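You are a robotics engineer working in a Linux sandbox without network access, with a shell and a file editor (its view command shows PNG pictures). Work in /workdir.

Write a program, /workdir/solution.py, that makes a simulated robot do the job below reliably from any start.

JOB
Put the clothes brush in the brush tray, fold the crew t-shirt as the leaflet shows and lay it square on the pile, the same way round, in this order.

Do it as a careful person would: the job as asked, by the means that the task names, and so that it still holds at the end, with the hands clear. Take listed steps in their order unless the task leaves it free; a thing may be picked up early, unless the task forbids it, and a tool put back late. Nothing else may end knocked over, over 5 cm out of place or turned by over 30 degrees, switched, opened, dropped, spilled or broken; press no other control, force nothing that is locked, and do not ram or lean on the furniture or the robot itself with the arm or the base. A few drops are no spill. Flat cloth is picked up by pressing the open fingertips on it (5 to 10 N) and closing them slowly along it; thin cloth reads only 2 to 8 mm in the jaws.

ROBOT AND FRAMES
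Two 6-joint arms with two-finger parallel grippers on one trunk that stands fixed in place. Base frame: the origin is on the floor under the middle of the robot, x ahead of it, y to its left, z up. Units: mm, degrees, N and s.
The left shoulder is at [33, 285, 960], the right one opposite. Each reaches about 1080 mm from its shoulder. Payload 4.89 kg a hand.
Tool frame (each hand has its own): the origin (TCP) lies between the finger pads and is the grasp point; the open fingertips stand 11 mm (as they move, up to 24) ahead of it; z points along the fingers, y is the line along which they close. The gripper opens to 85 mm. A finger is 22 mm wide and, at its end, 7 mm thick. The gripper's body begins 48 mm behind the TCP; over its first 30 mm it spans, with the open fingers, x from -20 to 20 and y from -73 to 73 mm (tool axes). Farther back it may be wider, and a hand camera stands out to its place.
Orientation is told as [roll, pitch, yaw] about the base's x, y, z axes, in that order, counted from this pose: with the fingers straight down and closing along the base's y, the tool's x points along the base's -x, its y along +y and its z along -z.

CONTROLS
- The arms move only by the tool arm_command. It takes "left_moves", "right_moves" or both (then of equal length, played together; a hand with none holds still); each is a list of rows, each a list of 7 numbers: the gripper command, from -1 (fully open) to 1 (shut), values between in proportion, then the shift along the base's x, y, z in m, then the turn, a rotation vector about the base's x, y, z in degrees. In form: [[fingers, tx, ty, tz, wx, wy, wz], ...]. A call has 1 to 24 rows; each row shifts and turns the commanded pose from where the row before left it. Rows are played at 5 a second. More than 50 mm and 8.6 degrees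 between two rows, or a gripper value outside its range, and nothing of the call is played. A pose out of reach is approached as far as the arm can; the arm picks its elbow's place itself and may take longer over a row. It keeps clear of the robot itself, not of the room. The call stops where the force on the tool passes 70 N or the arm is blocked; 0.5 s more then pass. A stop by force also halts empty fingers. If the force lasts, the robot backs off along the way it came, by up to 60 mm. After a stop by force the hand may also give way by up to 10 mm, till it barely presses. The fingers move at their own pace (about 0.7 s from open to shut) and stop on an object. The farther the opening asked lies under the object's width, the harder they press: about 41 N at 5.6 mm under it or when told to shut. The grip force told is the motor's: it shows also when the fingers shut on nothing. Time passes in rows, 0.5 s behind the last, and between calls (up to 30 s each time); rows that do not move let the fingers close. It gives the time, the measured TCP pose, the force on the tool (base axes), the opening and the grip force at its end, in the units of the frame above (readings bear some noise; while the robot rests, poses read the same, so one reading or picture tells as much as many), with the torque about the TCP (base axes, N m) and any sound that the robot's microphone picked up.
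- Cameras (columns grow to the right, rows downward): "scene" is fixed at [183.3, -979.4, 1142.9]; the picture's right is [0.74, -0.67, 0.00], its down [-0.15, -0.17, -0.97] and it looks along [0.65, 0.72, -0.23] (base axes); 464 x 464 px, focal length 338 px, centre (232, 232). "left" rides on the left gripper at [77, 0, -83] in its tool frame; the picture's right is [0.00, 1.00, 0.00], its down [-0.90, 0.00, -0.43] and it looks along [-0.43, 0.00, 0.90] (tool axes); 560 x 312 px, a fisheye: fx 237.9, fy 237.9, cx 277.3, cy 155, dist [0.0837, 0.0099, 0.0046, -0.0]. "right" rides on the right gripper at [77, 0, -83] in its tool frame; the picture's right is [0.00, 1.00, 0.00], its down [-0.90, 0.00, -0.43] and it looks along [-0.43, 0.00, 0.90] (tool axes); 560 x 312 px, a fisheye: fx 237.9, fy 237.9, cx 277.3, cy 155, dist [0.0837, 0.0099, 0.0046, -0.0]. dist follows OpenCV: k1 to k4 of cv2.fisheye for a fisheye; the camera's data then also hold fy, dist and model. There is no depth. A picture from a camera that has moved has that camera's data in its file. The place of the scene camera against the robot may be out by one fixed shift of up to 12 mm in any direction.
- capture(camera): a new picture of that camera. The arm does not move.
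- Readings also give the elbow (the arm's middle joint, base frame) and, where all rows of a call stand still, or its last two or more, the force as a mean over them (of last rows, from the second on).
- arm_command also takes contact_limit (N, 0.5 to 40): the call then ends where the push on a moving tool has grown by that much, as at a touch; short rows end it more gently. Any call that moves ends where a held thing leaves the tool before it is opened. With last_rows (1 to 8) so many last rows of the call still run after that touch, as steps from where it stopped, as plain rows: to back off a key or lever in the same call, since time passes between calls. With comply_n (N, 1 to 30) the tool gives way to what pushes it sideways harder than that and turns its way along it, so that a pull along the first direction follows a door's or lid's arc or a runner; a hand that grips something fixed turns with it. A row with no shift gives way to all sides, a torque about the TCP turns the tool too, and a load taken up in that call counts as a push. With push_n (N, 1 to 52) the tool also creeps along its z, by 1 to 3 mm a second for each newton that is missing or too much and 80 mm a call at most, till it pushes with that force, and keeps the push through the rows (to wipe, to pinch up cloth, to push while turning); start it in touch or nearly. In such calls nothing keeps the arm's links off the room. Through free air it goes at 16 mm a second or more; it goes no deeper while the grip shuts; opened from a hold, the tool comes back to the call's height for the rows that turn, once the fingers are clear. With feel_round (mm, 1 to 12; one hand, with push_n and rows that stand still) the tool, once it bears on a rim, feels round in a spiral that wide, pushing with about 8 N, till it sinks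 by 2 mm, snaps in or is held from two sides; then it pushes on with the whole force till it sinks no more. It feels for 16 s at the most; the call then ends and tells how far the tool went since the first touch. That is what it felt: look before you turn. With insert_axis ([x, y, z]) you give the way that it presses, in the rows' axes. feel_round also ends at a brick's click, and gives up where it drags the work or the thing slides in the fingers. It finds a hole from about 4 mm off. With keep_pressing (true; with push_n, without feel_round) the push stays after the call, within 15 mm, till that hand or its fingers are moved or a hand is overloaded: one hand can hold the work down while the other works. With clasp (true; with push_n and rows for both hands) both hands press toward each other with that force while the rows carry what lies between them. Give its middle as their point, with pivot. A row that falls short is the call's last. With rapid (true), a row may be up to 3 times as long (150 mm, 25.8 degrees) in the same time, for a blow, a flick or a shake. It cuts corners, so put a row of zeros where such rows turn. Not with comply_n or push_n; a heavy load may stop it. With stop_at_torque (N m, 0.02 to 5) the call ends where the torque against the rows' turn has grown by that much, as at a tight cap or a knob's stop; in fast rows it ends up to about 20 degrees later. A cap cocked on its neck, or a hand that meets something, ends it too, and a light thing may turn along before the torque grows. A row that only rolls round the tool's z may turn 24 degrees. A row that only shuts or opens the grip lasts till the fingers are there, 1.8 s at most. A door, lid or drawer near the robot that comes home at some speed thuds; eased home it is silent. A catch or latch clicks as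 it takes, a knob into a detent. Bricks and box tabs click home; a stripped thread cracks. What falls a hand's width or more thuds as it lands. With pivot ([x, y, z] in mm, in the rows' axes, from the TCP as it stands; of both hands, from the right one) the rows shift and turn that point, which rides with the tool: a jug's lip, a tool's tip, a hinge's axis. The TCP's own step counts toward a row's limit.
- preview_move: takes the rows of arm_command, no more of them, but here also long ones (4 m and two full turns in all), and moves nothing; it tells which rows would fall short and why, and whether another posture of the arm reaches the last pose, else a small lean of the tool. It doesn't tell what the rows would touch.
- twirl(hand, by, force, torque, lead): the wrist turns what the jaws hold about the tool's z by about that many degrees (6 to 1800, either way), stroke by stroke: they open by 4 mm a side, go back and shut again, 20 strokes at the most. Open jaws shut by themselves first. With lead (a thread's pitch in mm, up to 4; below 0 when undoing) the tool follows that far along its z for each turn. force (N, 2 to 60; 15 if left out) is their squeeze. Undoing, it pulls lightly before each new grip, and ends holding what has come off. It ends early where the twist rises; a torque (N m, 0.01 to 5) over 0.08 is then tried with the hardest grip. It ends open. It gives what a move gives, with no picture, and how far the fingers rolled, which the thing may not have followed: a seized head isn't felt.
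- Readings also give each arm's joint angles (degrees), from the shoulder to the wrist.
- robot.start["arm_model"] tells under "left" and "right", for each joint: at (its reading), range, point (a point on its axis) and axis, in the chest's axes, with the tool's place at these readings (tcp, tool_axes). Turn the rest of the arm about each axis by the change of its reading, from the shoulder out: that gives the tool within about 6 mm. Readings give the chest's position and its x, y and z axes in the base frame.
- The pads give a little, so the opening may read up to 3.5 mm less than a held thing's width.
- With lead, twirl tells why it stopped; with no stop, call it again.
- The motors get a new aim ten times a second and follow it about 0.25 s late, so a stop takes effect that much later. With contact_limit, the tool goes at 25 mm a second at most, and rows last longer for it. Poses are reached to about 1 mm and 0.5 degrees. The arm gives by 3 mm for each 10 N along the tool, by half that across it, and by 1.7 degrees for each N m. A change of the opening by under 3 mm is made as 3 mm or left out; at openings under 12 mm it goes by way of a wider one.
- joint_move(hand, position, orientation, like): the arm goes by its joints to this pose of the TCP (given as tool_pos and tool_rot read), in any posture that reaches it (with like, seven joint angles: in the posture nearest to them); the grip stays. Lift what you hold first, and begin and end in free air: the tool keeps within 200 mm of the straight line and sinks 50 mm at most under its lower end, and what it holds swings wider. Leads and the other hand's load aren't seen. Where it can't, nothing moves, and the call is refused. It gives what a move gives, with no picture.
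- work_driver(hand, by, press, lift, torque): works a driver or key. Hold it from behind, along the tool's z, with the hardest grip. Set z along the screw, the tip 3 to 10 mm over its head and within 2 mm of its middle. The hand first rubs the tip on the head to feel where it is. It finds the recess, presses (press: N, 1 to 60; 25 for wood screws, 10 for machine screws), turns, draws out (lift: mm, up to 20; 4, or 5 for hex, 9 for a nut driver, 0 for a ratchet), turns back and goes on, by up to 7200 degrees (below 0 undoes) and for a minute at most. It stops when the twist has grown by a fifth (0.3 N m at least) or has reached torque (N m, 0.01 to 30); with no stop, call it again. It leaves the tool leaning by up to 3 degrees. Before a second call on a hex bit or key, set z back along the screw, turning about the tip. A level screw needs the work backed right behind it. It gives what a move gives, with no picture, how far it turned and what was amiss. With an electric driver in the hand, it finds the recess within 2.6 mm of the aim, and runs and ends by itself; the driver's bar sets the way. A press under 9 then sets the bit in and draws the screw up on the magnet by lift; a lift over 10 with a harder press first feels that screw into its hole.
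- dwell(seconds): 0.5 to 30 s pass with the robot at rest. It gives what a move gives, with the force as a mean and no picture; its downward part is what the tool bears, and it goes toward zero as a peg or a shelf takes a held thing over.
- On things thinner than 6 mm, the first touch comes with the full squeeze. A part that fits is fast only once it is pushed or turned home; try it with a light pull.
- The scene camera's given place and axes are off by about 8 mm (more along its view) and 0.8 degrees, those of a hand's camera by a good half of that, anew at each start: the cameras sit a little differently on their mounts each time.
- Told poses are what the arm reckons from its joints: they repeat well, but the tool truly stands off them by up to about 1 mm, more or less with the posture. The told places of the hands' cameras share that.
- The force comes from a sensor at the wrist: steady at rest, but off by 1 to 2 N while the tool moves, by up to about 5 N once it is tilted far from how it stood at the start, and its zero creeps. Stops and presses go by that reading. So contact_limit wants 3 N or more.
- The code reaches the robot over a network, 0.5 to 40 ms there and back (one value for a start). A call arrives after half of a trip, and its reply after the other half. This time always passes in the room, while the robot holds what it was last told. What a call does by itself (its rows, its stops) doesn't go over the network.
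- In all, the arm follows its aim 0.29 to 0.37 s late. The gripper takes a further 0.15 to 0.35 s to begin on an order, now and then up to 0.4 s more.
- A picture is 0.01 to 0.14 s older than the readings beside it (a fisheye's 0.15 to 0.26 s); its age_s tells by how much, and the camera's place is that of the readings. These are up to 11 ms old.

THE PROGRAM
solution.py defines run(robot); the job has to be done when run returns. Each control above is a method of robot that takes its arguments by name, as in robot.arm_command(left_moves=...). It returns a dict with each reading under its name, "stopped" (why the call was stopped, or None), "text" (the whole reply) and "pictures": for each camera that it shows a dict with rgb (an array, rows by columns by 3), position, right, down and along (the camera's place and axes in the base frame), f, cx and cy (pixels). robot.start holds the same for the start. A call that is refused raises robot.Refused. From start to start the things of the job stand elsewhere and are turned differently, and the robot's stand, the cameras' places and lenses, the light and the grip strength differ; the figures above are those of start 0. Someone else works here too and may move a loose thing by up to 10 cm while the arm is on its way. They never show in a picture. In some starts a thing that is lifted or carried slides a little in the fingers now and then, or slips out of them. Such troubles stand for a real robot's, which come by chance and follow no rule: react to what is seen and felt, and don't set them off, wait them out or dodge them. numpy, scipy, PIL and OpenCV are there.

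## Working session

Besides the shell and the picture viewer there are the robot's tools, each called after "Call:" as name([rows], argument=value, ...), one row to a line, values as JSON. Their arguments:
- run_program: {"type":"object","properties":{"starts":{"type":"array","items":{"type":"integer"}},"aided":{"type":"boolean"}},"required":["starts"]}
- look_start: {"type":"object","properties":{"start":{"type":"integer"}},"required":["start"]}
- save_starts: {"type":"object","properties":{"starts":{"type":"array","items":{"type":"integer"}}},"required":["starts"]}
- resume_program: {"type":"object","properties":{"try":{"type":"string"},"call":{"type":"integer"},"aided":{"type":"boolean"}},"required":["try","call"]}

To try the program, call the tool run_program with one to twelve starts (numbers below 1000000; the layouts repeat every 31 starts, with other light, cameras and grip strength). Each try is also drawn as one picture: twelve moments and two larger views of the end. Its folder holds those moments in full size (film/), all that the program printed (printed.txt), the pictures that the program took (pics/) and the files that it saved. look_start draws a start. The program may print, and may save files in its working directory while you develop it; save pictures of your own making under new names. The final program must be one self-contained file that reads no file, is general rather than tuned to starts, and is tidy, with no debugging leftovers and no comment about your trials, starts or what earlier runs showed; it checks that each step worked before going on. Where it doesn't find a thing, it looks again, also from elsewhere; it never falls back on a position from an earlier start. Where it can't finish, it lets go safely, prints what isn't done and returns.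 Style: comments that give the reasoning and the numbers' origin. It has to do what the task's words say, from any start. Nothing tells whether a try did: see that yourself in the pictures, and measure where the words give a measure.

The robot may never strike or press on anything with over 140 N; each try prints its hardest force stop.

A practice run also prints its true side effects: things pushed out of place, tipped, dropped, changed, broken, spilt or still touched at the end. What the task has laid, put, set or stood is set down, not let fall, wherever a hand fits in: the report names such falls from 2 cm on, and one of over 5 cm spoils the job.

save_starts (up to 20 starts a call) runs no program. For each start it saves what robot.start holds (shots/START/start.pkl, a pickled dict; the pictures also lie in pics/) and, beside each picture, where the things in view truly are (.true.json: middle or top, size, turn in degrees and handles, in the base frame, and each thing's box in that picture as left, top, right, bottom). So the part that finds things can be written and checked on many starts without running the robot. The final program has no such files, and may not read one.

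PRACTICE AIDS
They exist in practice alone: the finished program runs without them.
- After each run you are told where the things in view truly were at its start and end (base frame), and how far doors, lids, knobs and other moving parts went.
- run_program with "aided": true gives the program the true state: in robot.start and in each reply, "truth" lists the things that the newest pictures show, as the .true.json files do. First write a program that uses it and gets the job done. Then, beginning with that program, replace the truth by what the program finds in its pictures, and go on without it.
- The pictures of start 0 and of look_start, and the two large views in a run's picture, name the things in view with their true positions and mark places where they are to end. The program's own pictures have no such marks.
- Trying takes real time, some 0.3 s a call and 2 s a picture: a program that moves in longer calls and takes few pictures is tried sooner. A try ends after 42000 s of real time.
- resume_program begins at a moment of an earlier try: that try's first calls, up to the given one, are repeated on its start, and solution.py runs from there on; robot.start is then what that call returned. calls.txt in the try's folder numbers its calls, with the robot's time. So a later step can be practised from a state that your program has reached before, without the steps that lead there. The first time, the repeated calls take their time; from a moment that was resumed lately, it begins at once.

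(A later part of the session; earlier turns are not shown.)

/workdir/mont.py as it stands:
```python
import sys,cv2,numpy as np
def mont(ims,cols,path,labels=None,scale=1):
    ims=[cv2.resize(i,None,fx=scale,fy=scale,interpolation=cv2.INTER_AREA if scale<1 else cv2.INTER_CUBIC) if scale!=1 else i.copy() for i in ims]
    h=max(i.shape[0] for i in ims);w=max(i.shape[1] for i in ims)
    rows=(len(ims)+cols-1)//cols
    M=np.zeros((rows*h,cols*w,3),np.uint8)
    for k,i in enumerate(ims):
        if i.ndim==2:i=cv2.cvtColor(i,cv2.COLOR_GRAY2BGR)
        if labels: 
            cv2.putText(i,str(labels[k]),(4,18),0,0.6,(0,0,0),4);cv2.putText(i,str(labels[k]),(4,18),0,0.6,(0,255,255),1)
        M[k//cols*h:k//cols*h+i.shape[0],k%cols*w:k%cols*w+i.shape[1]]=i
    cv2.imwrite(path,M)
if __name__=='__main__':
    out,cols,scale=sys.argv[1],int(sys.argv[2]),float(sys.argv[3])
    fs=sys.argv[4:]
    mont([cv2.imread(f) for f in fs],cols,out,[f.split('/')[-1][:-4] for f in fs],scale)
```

View /workdir/v/leaf.png

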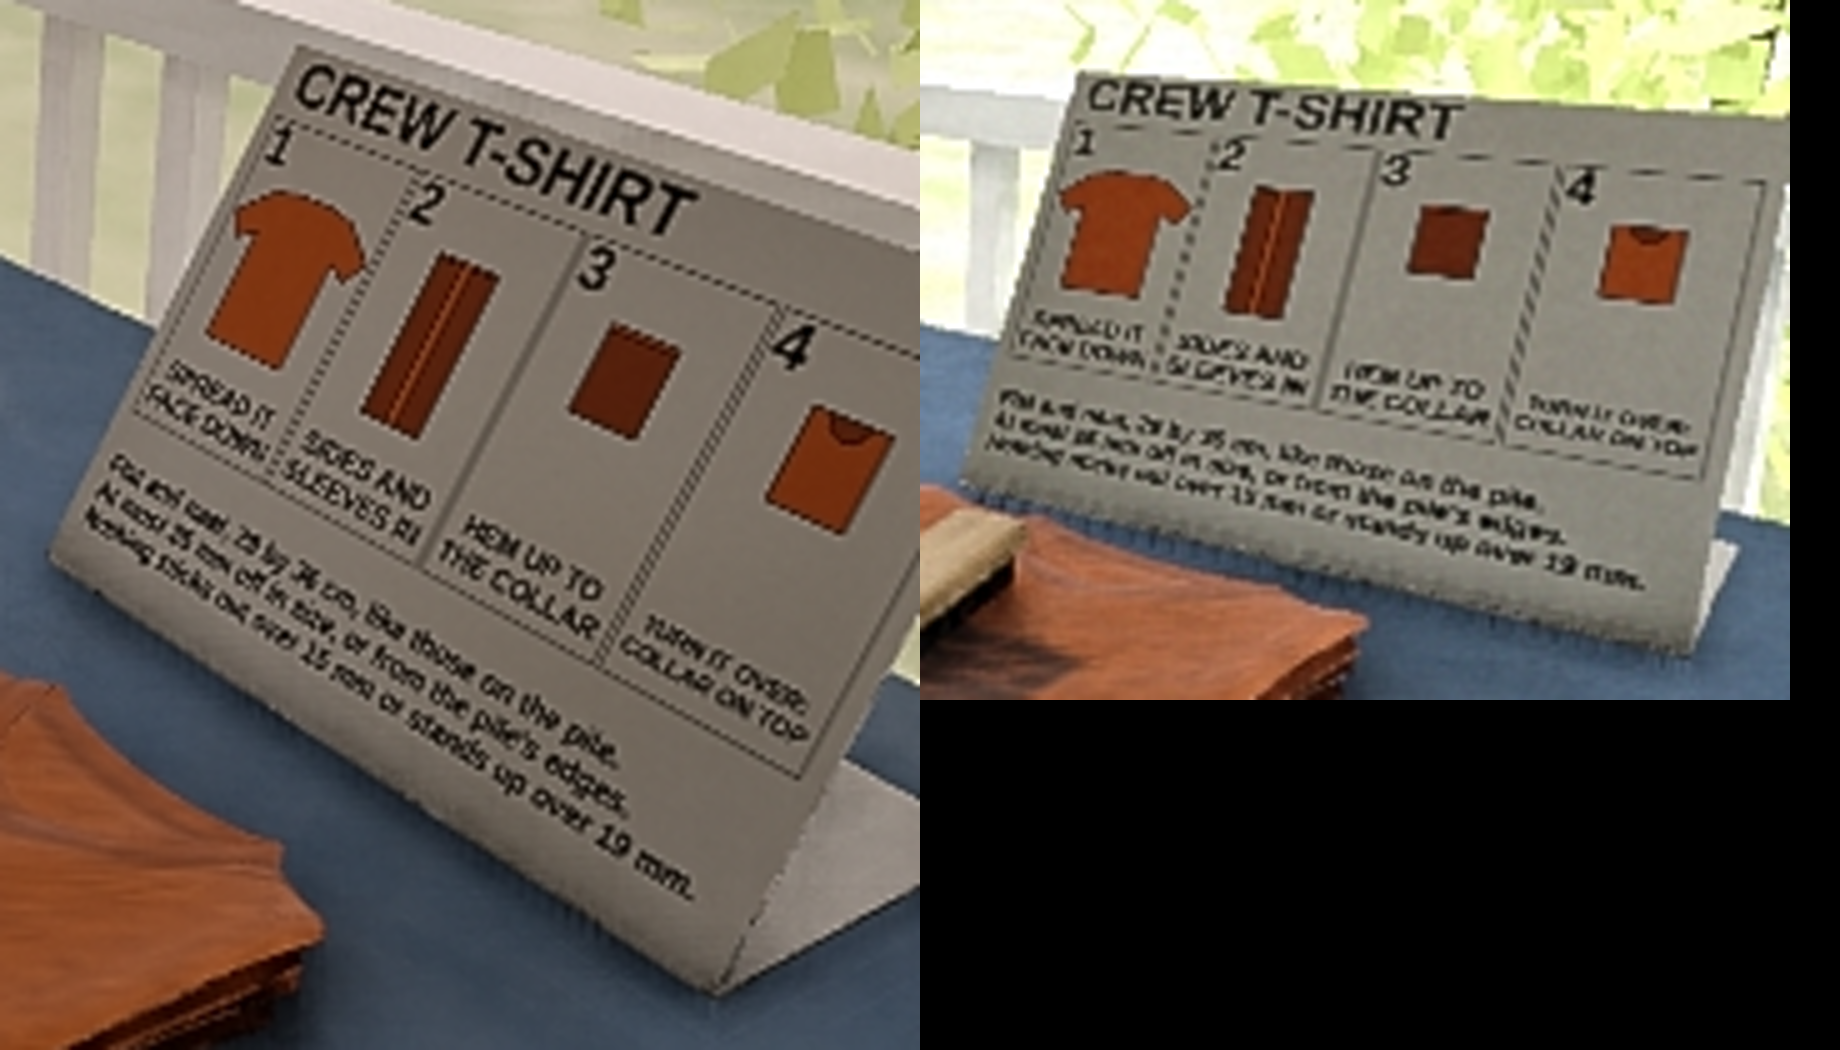

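View /workdir/v/right0.png

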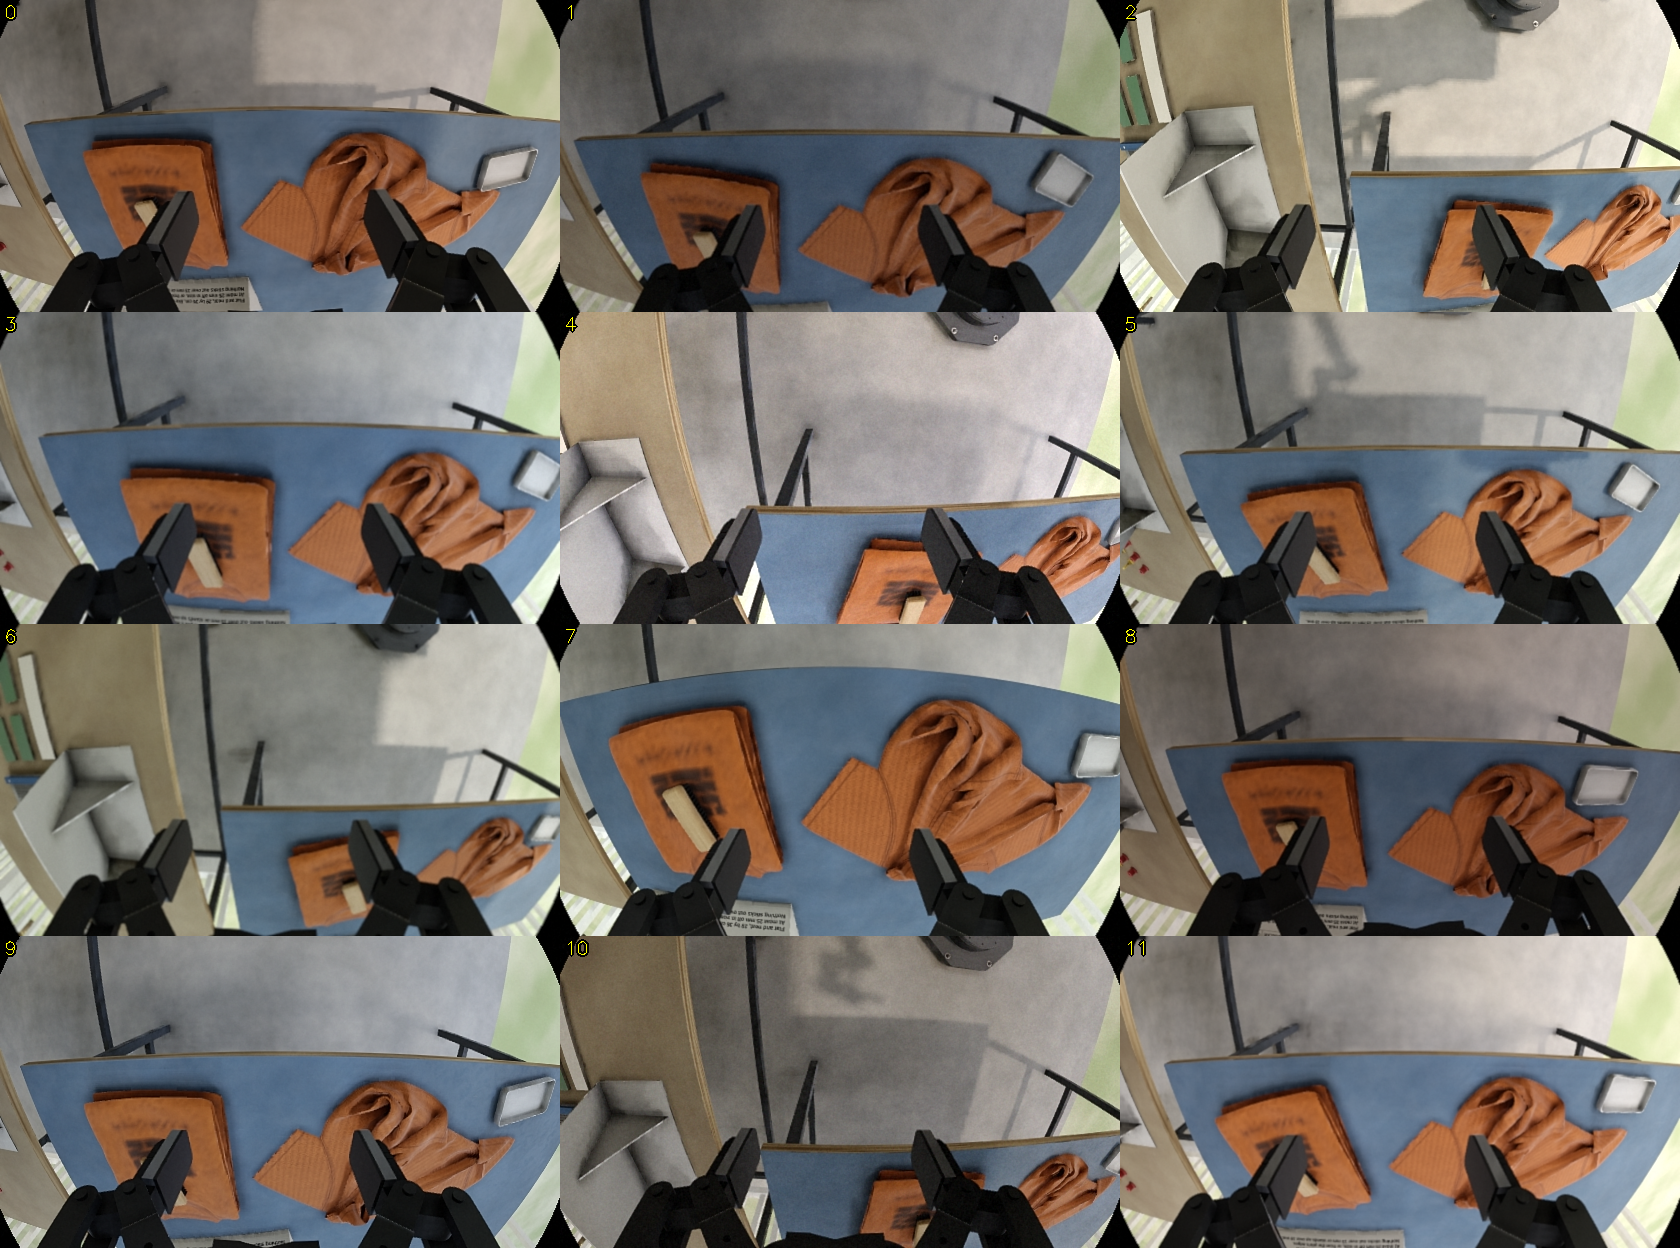

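```bash
cd /workdir; cat > lib.py <<'E'
import math, time, pickle
import numpy as np, cv2
from scipy.spatial.transform import Rotation as Rot
R0=np.diag([-1.,1.,-1.])
HANDS=('left','right')
def rpy(r=0,p=0,y=0): return Rot.from_euler('xyz',[r,p,y],degrees=True).as_matrix()@R0
def to_rpy(R): return Rot.from_matrix(R@R0).as_euler('xyz',degrees=True)
def project(pic,P):
    d=np.asarray(P,float)-pic['position']
    x,y,z=d@pic['right'],d@pic['down'],d@pic['along']
    if pic.get('model')=='fisheye':
        r=np.hypot(x,y);th=np.arctan2(r,z);k=pic['dist'];t2=th*th
        s=th*(1+t2*(k[0]+t2*(k[1]+t2*(k[2]+t2*k[3]))))/np.maximum(r,1e-9)
        return np.stack([pic['cx']+pic['f']*x*s,pic['cy']+pic['fy']*y*s],-1)
    z=np.where(z>1,z,1e-3)
    return np.stack([pic['cx']+pic['f']*x/z,pic['cy']+pic['f']*y/z],-1)
def ray(pic,uv):
    uv=np.asarray(uv,float)
    x=(uv[...,0]-pic['cx'])/pic['f'];y=(uv[...,1]-pic['cy'])/pic.get('fy',pic['f'])
    if pic.get('model')=='fisheye':
        rd=np.hypot(x,y);k=pic['dist'];th=rd.copy()
        for _ in range(12):
            t2=th*th;th=rd/(1+t2*(k[0]+t2*(k[1]+t2*(k[2]+t2*k[3]))))
        s=np.sin(th)/np.maximum(rd,1e-9);x,y,z=x*s,y*s,np.cos(th)
    else: z=np.ones_like(x)
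    d=x[...,None]*pic['right']+y[...,None]*pic['down']+z[...,None]*pic['along']
    return d/np.linalg.norm(d,axis=-1,keepdims=True)
def onplane(pic,uv,z):
    d=ray(pic,uv);return pic['position']+d*((z-pic['position'][2])/d[...,2])[...,None]
def ortho(pic,z=742,x0=500,x1=1400,y0=-900,y1=900,mm=1.):
    "row = x descending (far at top), col = y descending (left at left)"
    X,Y=np.meshgrid(np.arange(x1,x0,-mm),np.arange(y1,y0,-mm),indexing='ij')
    uv=project(pic,np.stack([X,Y,np.full_like(X,z)],-1)).astype(np.float32)
    return cv2.remap(pic['rgb'],uv[...,0],uv[...,1],cv2.INTER_CUBIC)
def grid(im,x1,y1,mm,step=100):
    im=im.copy();h,w=im.shape[:2]
    for x in range(int(x1//step*step),int(x1-h*mm),-step):
        r=int((x1-x)/mm);cv2.line(im,(0,r),(12,r),(255,255,0),1);cv2.putText(im,str(x),(14,r+4),0,0.4,(255,255,0),1)
        for y in range(int(y1//step*step),int(y1-w*mm),-step):
            cv2.drawMarker(im,(int((y1-y)/mm),r),(255,255,0),cv2.MARKER_CROSS,5,1)
    for y in range(int(y1//step*step),int(y1-w*mm),-step):
        c=int((y1-y)/mm);cv2.putText(im,str(y),(c-12,12),0,0.4,(255,255,0),1)
    return im
def loadpic(f):
    import json
    p=json.load(open(f[:-4]+'.json'))
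    p={k:(np.array(v,float) if isinstance(v,list) else v) for k,v in p.items()}
    p['rgb']=cv2.imread(f)[...,::-1].copy();return p
class Bot:
    def __init__(s,robot):
        s.r=robot;s.last=robot.start;s.g={h:(-1. if s.last[h+'_finger_gap']>60 else 1.) for h in HANDS}
    def pos(s,h): return np.array(s.last[h+'_tool_pos'],float)
    def rot(s,h): return rpy(*s.last[h+'_tool_rot'])
    def cmd(s,**k):
        s.last=s.r.arm_command(**k);return s.last
    def go(s,step=45,**t):
        n=1;D={}
        for h,(p,R,g) in t.items():
            dp=np.array(p,float)-s.pos(h);dr=Rot.from_matrix(R@s.rot(h).T).as_rotvec(degrees=True)
            n=max(n,math.ceil(np.linalg.norm(dp)/step),math.ceil(np.linalg.norm(dr)/8));D[h]=(dp,dr);s.g[h]=g
        for i in range(0,n,24):
            m=min(24,n-i)
            s.cmd(**{h+'_moves':[[s.g[h],*(dp/n/1000),*(dr/n)]]*m for h,(dp,dr) in D.items()})
            if s.last['stopped']: print('stopped',s.last['stopped']);break
        return s.last
E
cat > main.py <<'E'
def run(robot):
    b=Bot(robot);t0=time.time()
    def rep(): print(round(time.time()-t0,1),b.last['text'].replace('\n',' | '),list(b.last.get('pictures',{})))
    b.go(left=([800,300,1150],rpy(0,25,0),-1),right=([800,-300,1150],rpy(0,25,0),-1));rep()
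    for h in HANDS: r=robot.capture(camera=h);print(time.time()-t0, r['text'])
    b.go(left=([850,100,1150],rpy(0,10,0),1),right=([800,-450,1150],rpy(0,10,0),1));rep()
    for h in HANDS: robot.capture(camera=h)
    b.go(left=([850,200,920],rpy(0,10,0),-1),right=([850,-150,920],rpy(0,10,0),-1));rep()
    for h in HANDS: robot.capture(camera=h)
    b.go(left=([950,100,900],rpy(0,10,0),-1),right=([800,-400,950],rpy(0,-45,0),-1));rep()
    for h in HANDS: robot.capture(camera=h)
    b.go(left=([800,0,920],rpy(0,10,0),-1),right=([900,-480,1000],rpy(0,10,0),-1));rep()
    for h in HANDS: robot.capture(camera=h)
E
cat lib.py main.py > solution.py
```

```text
(no output)
```

Call:
run_program(starts=[0])

```text
start 0: the program ran to its end; ended at 11 s after 15 calls; force stops 0; side effects: none; picture: runs/004_start0/film.png
truly, at the start (base frame, mm): clothes brush middle [821.0, -484.0, 796.0], turned -78.0 degrees; crew tray top [726.0, 347.0, 744.0], turned 8.0 degrees; orange crew t-shirt middle [845.0, 15.0, 749.0], its own corners (two of the hem, then the upper outer ends) [[927.0, -86.0, 775.0], [772.0, 81.0, 765.0], [892.0, -300.0, 741.0], [832.0, 367.0, 741.0]], the middle of its top edge [1032.0, 58.0, 742.0], 50% lying open; brush tray middle [726.0, 347.0, 751.0], turned 8.0 degrees
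truly, at the end (base frame, mm): clothes brush middle [821.0, -484.0, 796.0], turned -78.0 degrees; crew tray top [726.0, 347.0, 744.0], turned 8.0 degrees; orange crew t-shirt middle [845.0, 15.0, 749.0], its own corners (two of the hem, then the upper outer ends) [[927.0, -86.0, 775.0], [772.0, 81.0, 765.0], [892.0, -300.0, 741.0], [832.0, 367.0, 741.0]], the middle of its top edge [1032.0, 58.0, 742.0], 50% lying open; folded crew t-shirt middle [833.0, -496.0, 769.0], turned -88.0 degrees; folded crew t-shirt middle [838.0, -491.0, 749.0], turned -91.0 degrees; shirt leaflet middle [1187.0, -507.0, 873.0], turned -81.0 degrees; brush tray middle [726.0, 347.0, 751.0], turned 8.0 degrees
 right_ft_force: [0.2, 0.3, 0.6] | right_moment: [-0.05, 0.01, 0.0] | right_finger_gap: 85.2 | right_gripper_force: 0.0 | right_joint angles: [9.2, 61.5, 0.0, 26.7, 78.5, 88.6, 9.2] | right_elbow: [427.0, -352.9, 1163.0] | left joints allow a turn about the tool's z of: [180.0, -170.0] | right joints allow a turn about the tool's z of: [160.0, -180.0] | chest position: [-0.0, 0.0, 959.9] | chest axes: [[1.0, 0.0001, 0.0001], [-0.0001, 1.0, 0.0], [-0.0001, 0.0, 1.0]] []
25.7 t: 8.5 | left_tool_pos: [881.4, 167.8, 913.0] | left_tool_rot: [-0.2, 9.9, -0.2] | left_ft_force: [0.2, 0.6, 0.9] | left_moment: [-0.09, 0.0, 0.03] | left_finger_gap: 85.2 | left_gripper_force: 0.0 | left_joint angles: [7.7, 74.6, 0.0, 1.3, 66.1, 88.5, 7.4] | left_elbow: [465.0, 358.0, 1073.1] | left hand out of reach, approached as far as the arm can: row 3 (row 3: joint 3 at its end (1 is at the shoulder); short by 16.0 mm and 0.0 degrees) | right_tool_pos: [828.5, -258.2, 933.2] | right_tool_rot: [0.2, -13.4, 0.0] | right_ft_force: [0.2, -0.8, 0.0] | right_moment: [0.11, 0.02, 0.01] | right_finger_gap: 85.2 |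 right_gripper_force: 0.0 | right_joint angles: [2.2, 37.6, 0.0, 75.1, 126.1, 90.3, 2.1] | right_elbow: [319.0, -402.9, 1297.1] | left joints allow a turn about the tool's z of: [180.0, -160.0] | right joints allow a turn about the tool's z of: [170.0, -170.0] | chest position: [-0.1, -0.1, 959.9] | chest axes: [[1.0, -0.0003, 0.0001], [0.0003, 1.0, 0.0], [-0.0001, 0.0, 1.0]] []
34.1 t: 10.8 | left_tool_pos: [799.3, 0.2, 920.5] | left_tool_rot: [-0.2, 10.0, 0.4] | left_ft_force: [-0.5, 0.3, 0.6] | left_moment: [-0.03, -0.08, 0.01] | left_finger_gap: 85.2 | left_gripper_force: 0.0 | left_joint angles: [19.5, 65.9, 0.0, 18.0, 74.6, 86.5, 19.6] | left_elbow: [423.0, 284.0, 1133.0] | right_tool_pos: [895.3, -469.9, 996.9] | right_tool_rot: [-0.1, 8.5, 0.2] | right_ft_force: [-0.5, 0.6, 0.9] | right_moment: [-0.07, -0.08, 0.0] | right_finger_gap: 85.2 | right_gripper_force: 0.0 | right_joint angles: [-12.1, 68.0, 0.0, 2.5, 62.2, 91.9, -12.1] | right_elbow: [446.8, -496.1, 1119.1] | right hand out of reach, approached as far as the arm can: row 6 (row 6: joint 3 at its end (1 is at the shoulder); short by 11.0 mm and 1.0 degrees) | left joints allow a turn about the tool's z of: [190.0, -150.0] | right joints allow a turn about the tool's z of: [180.0, -160.0] | chest position: [-0.0, 0.1, 959.9] | chest axes: [[1.0, -0.0001, 0.0001], [0.0001, 1.0, -0.0002], [-0.0001, 0.0002, 1.0]] []
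```

```bash
cd /workdir; ls runs/004_start0 runs/004_start0/*/; cat runs/004_start0/calls.txt | cut -c1-200; head -c 3000 runs/004_start0/printed.txt; python3 mont.py v/a.png 3 1 runs/004_start0/pics/*_{left,right}.png
```

```text
runs/004_start0:
calls.txt
film
film.png
pics
printed.txt
solution.py

runs/004_start0/film/:
00_0s.png
01_0s.png
02_5s.png
03_5s.png
04_5s.png
05_5s.png
06_11s.png
07_11s.png
08_11s.png
09_11s.png
10_11s.png
11_11s.png

runs/004_start0/pics/:
000_left.json
000_left.png
000_right.json
000_right.png
000_scene.json
000_scene.png
002_left.json
002_left.png
003_right.json
003_right.png
006_left.json
006_left.png
007_right.json
007_right.png
009_left.json
009_left.png
010_right.json
010_right.png
012_left.json
012_left.png
013_right.json
013_right.png
016_left.json
016_left.png
017_right.json
017_right.png
1 2.7 s arm_command
2 2.8 s capture
3 2.8 s capture
4 5.0 s arm_command
5 5.0 s capture
6 5.1 s capture
7 7.1 s arm_command
8 7.1 s capture
9 7.2 s capture
10 8.5 s arm_command
11 8.6 s capture
12 8.6 s capture
13 10.8 s arm_command
14 10.8 s capture
15 10.8 s capture
5.2 t: 2.7 | left_tool_pos: [757.7, 276.6, 1137.3] | left_tool_rot: [0.0, 19.9, -0.1] | left_ft_force: [0.0, 0.4, 1.1] | left_moment: [-0.06, -0.03, 0.02] | left_finger_gap: 85.2 | left_gripper_force: 0.1 | left_joint angles: [0.7, 54.8, 0.0, 5.5, 40.4, 89.8, 0.6] | left_elbow: [406.9, 409.0, 1205.0] | left hand out of reach, approached as far as the arm can: row 5 (row 5: joint 3 at its end (1 is at the shoulder); short by 7.0 mm and 1.0 degrees) | right_tool_pos: [758.3, -287.9, 1135.3] | right_tool_rot: [0.0, 20.6, 0.0] | right_ft_force: [0.0, 1.2, 0.9] | right_moment: [-0.18, -0.02, 0.07] | right_finger_gap: 85.2 | right_gripper_force: 0.0 | right_joint angles: [-0.1, 55.3, 0.0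, 4.8, 39.6, 90.0, -0.1] | right_elbow: [410.0, -414.1, 1201.7] | left joints allow a turn about the tool's z of: [170.0, -170.0] | right joints allow a turn about the tool's z of: [0.0, 0.0] | chest position: [0.1, -0.1, 959.9] | chest axes: [[1.0, 0.0, 0.0001], [0.0, 1.0, 0.0001], [-0.0001, -0.0001, 1.0]] []
6.707874059677124 taken
7.84255838394165 taken
12.3 t: 5.0 | left_tool_pos: [762.0, 268.3, 1135.3] | left_tool_rot: [0.1, 19.2, 0.0] | left_ft_force: [0.1, 1.0, 1.2] | left_moment: [-0.13, -0.04, 0.05] | left_finger_gap: 0.0 | left_gripper_force: 32.9 | left_joint angles: [1.3, 57.2, 0.0, 1.1, 39.1, 89.7, 1.2] | left_elbow: [417.0, 405.0, 1191.0] | left hand out of reach, approached as far as the arm can: row 1 (row 1: joint 3 at its end (1 is at the shoulder); short by 31.0 mm and 1.0 degrees) | right_tool_pos: [768.6, -320.1, 1139.2] | right_tool_rot: [0.0, 18.8, 0.0] | right_ft_force: [-0.4, 1.6, 0.3] | right_moment: [-0.22, -0.04, 0.08] | right_finger_gap: 0.0 | right_gripper_force: 32.6 | right_joint angles: [-2.5, 54.7, 0.0, 5.4, 41.3, 90.8, -2.4] | right_elbow: [407.0, -427.9, 1205.1] | left joints allow a turn about the tool's z of: [170.0, -170.0] | right joints allow a turn about the tool's z of: [170.0, -170.0] | chest position: [-0.0, 0.0, 959.9] | chest axes: [[1.0, 0.0, 0.0001], [0.0, 1.0, 0.0], [-0.0001, 0.0, 1.0]] []
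19.8 t: 7.1 | left_tool_pos: [850.2, 199.0, 920.1] | left_tool_rot: [-0.2, 10.2, -0.2] | left_ft_force: [0.1, 0.2, 0.9] | left_moment: [-0.04, 0.0, 0.01] | left_finger_gap: 85.2 | left_gripper_force: 0.0 | left_joint angles: [5.9, 58.2, 0.0, 33.1, 81.1, 88.8, 5.6] | left_elbow: [418.1, 376.2, 1183.9] | right_tool_pos: [849.9, -149.6, 920.2] | right_tool_rot: [-0.2, 9.7, 0.0] | right_ft_force: [0.2, 0.3, 0.6] | right_moment: [-0.05, 0.01, 0.0] | right_finger_gap: 85.2 | right_gripper_force: 0.0 | right_joint angles: [9.2, 61.5, 0.0, 26.7, 78.5, 88.6, 9.2] | right_elbow: [427.0, -352.9, 1163.0] | left joints allow a turn about the tool's z of: [180.0, -170.0] | right joints allow a turn about the tool's z of: [160.0, -180.0] | chest position: [-0.0, 0.0, 959.9] | chest axes: [[1.0, 0.0001, 0.0001], [-0.0001, 1.0, 0.0], [-0.0001, 0.0, 1.0]] []
25.7 t: 8.5 | left_tool_pos: [881.4, 167.8, 913.0] | left_tool_rot: [-0.2, 9.9, -0.2] | left_ft_
```

View /workdir/v/a.png

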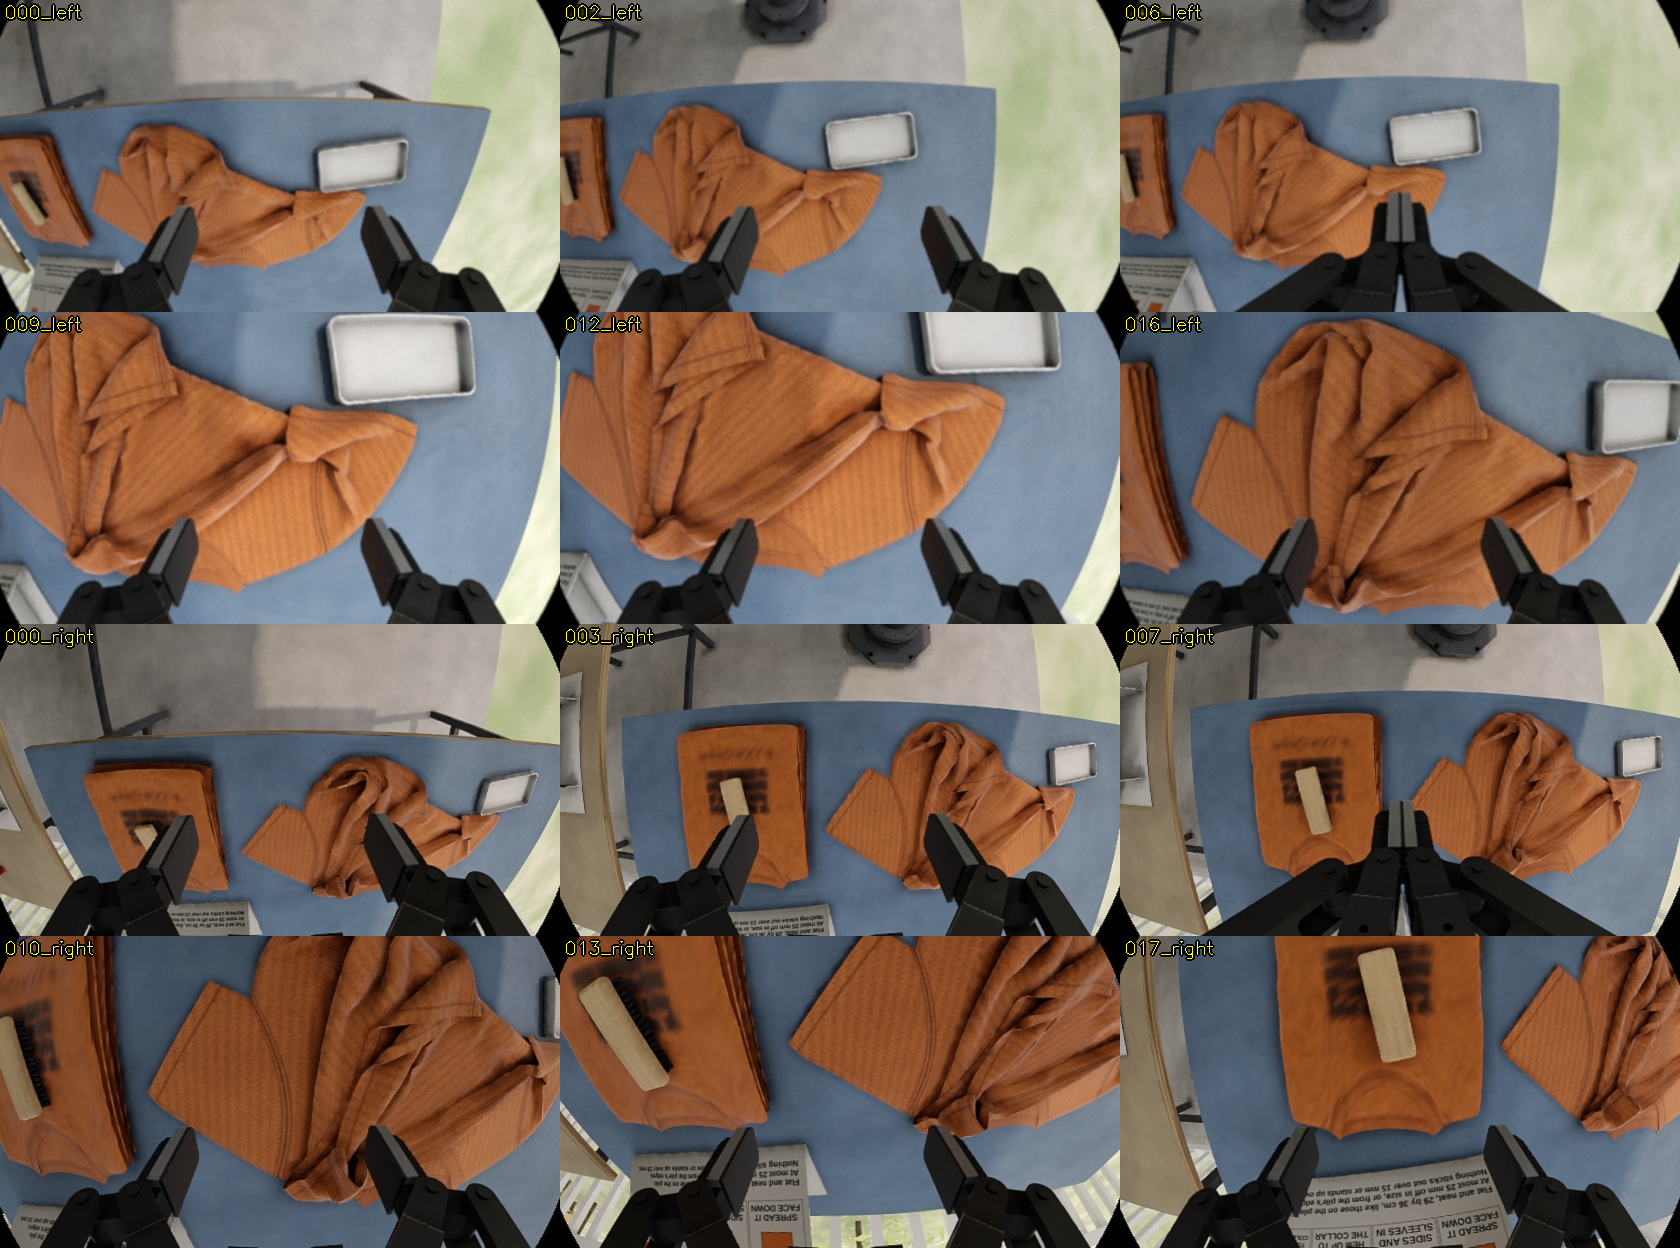

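View /workdir/runs/004_start0/film.png

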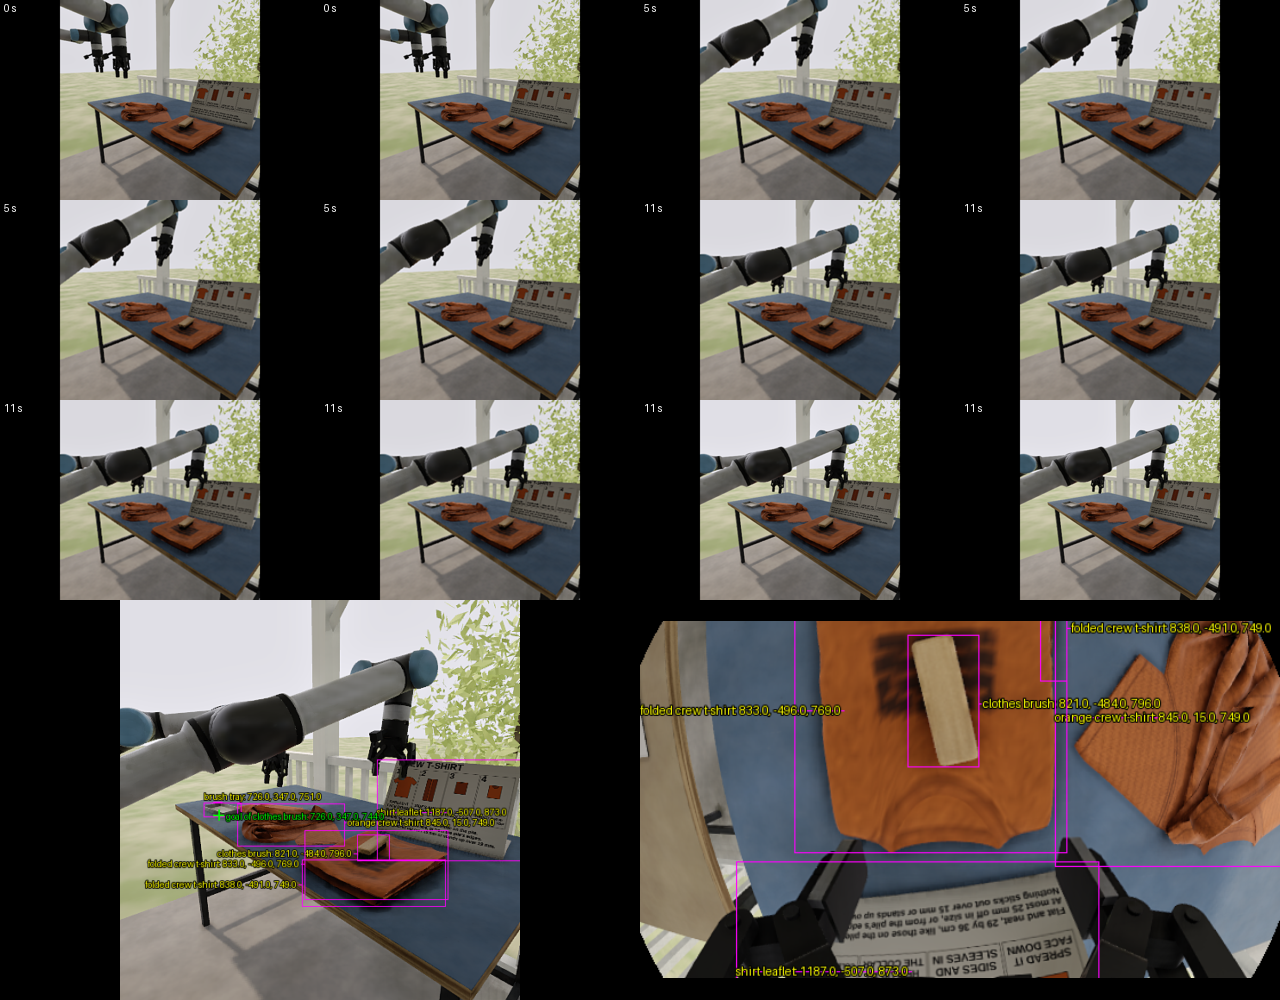

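```bash
cd /workdir; python3 - <<'E'
from lib import *
from mont import mont
ims=[]
for f in ('006_left','007_right'):
    p=loadpic(f'runs/004_start0/pics/{f}.png')
    ims.append(grid(ortho(p,742,500,1450,-950,900,1.2)[...,::-1],1450,900,1.2))
mont(ims,1,'v/a.png')
ims=[]
for f in ('009_left','016_left','010_right','007_right'):
    p=loadpic(f'runs/004_start0/pics/{f}.png')
    ims.append(grid(ortho(p,755,620,1120,-340,400,0.8)[...,::-1],1120,400,0.8))
mont(ims,2,'v/b.png')
E
```

```text
(no output)
```

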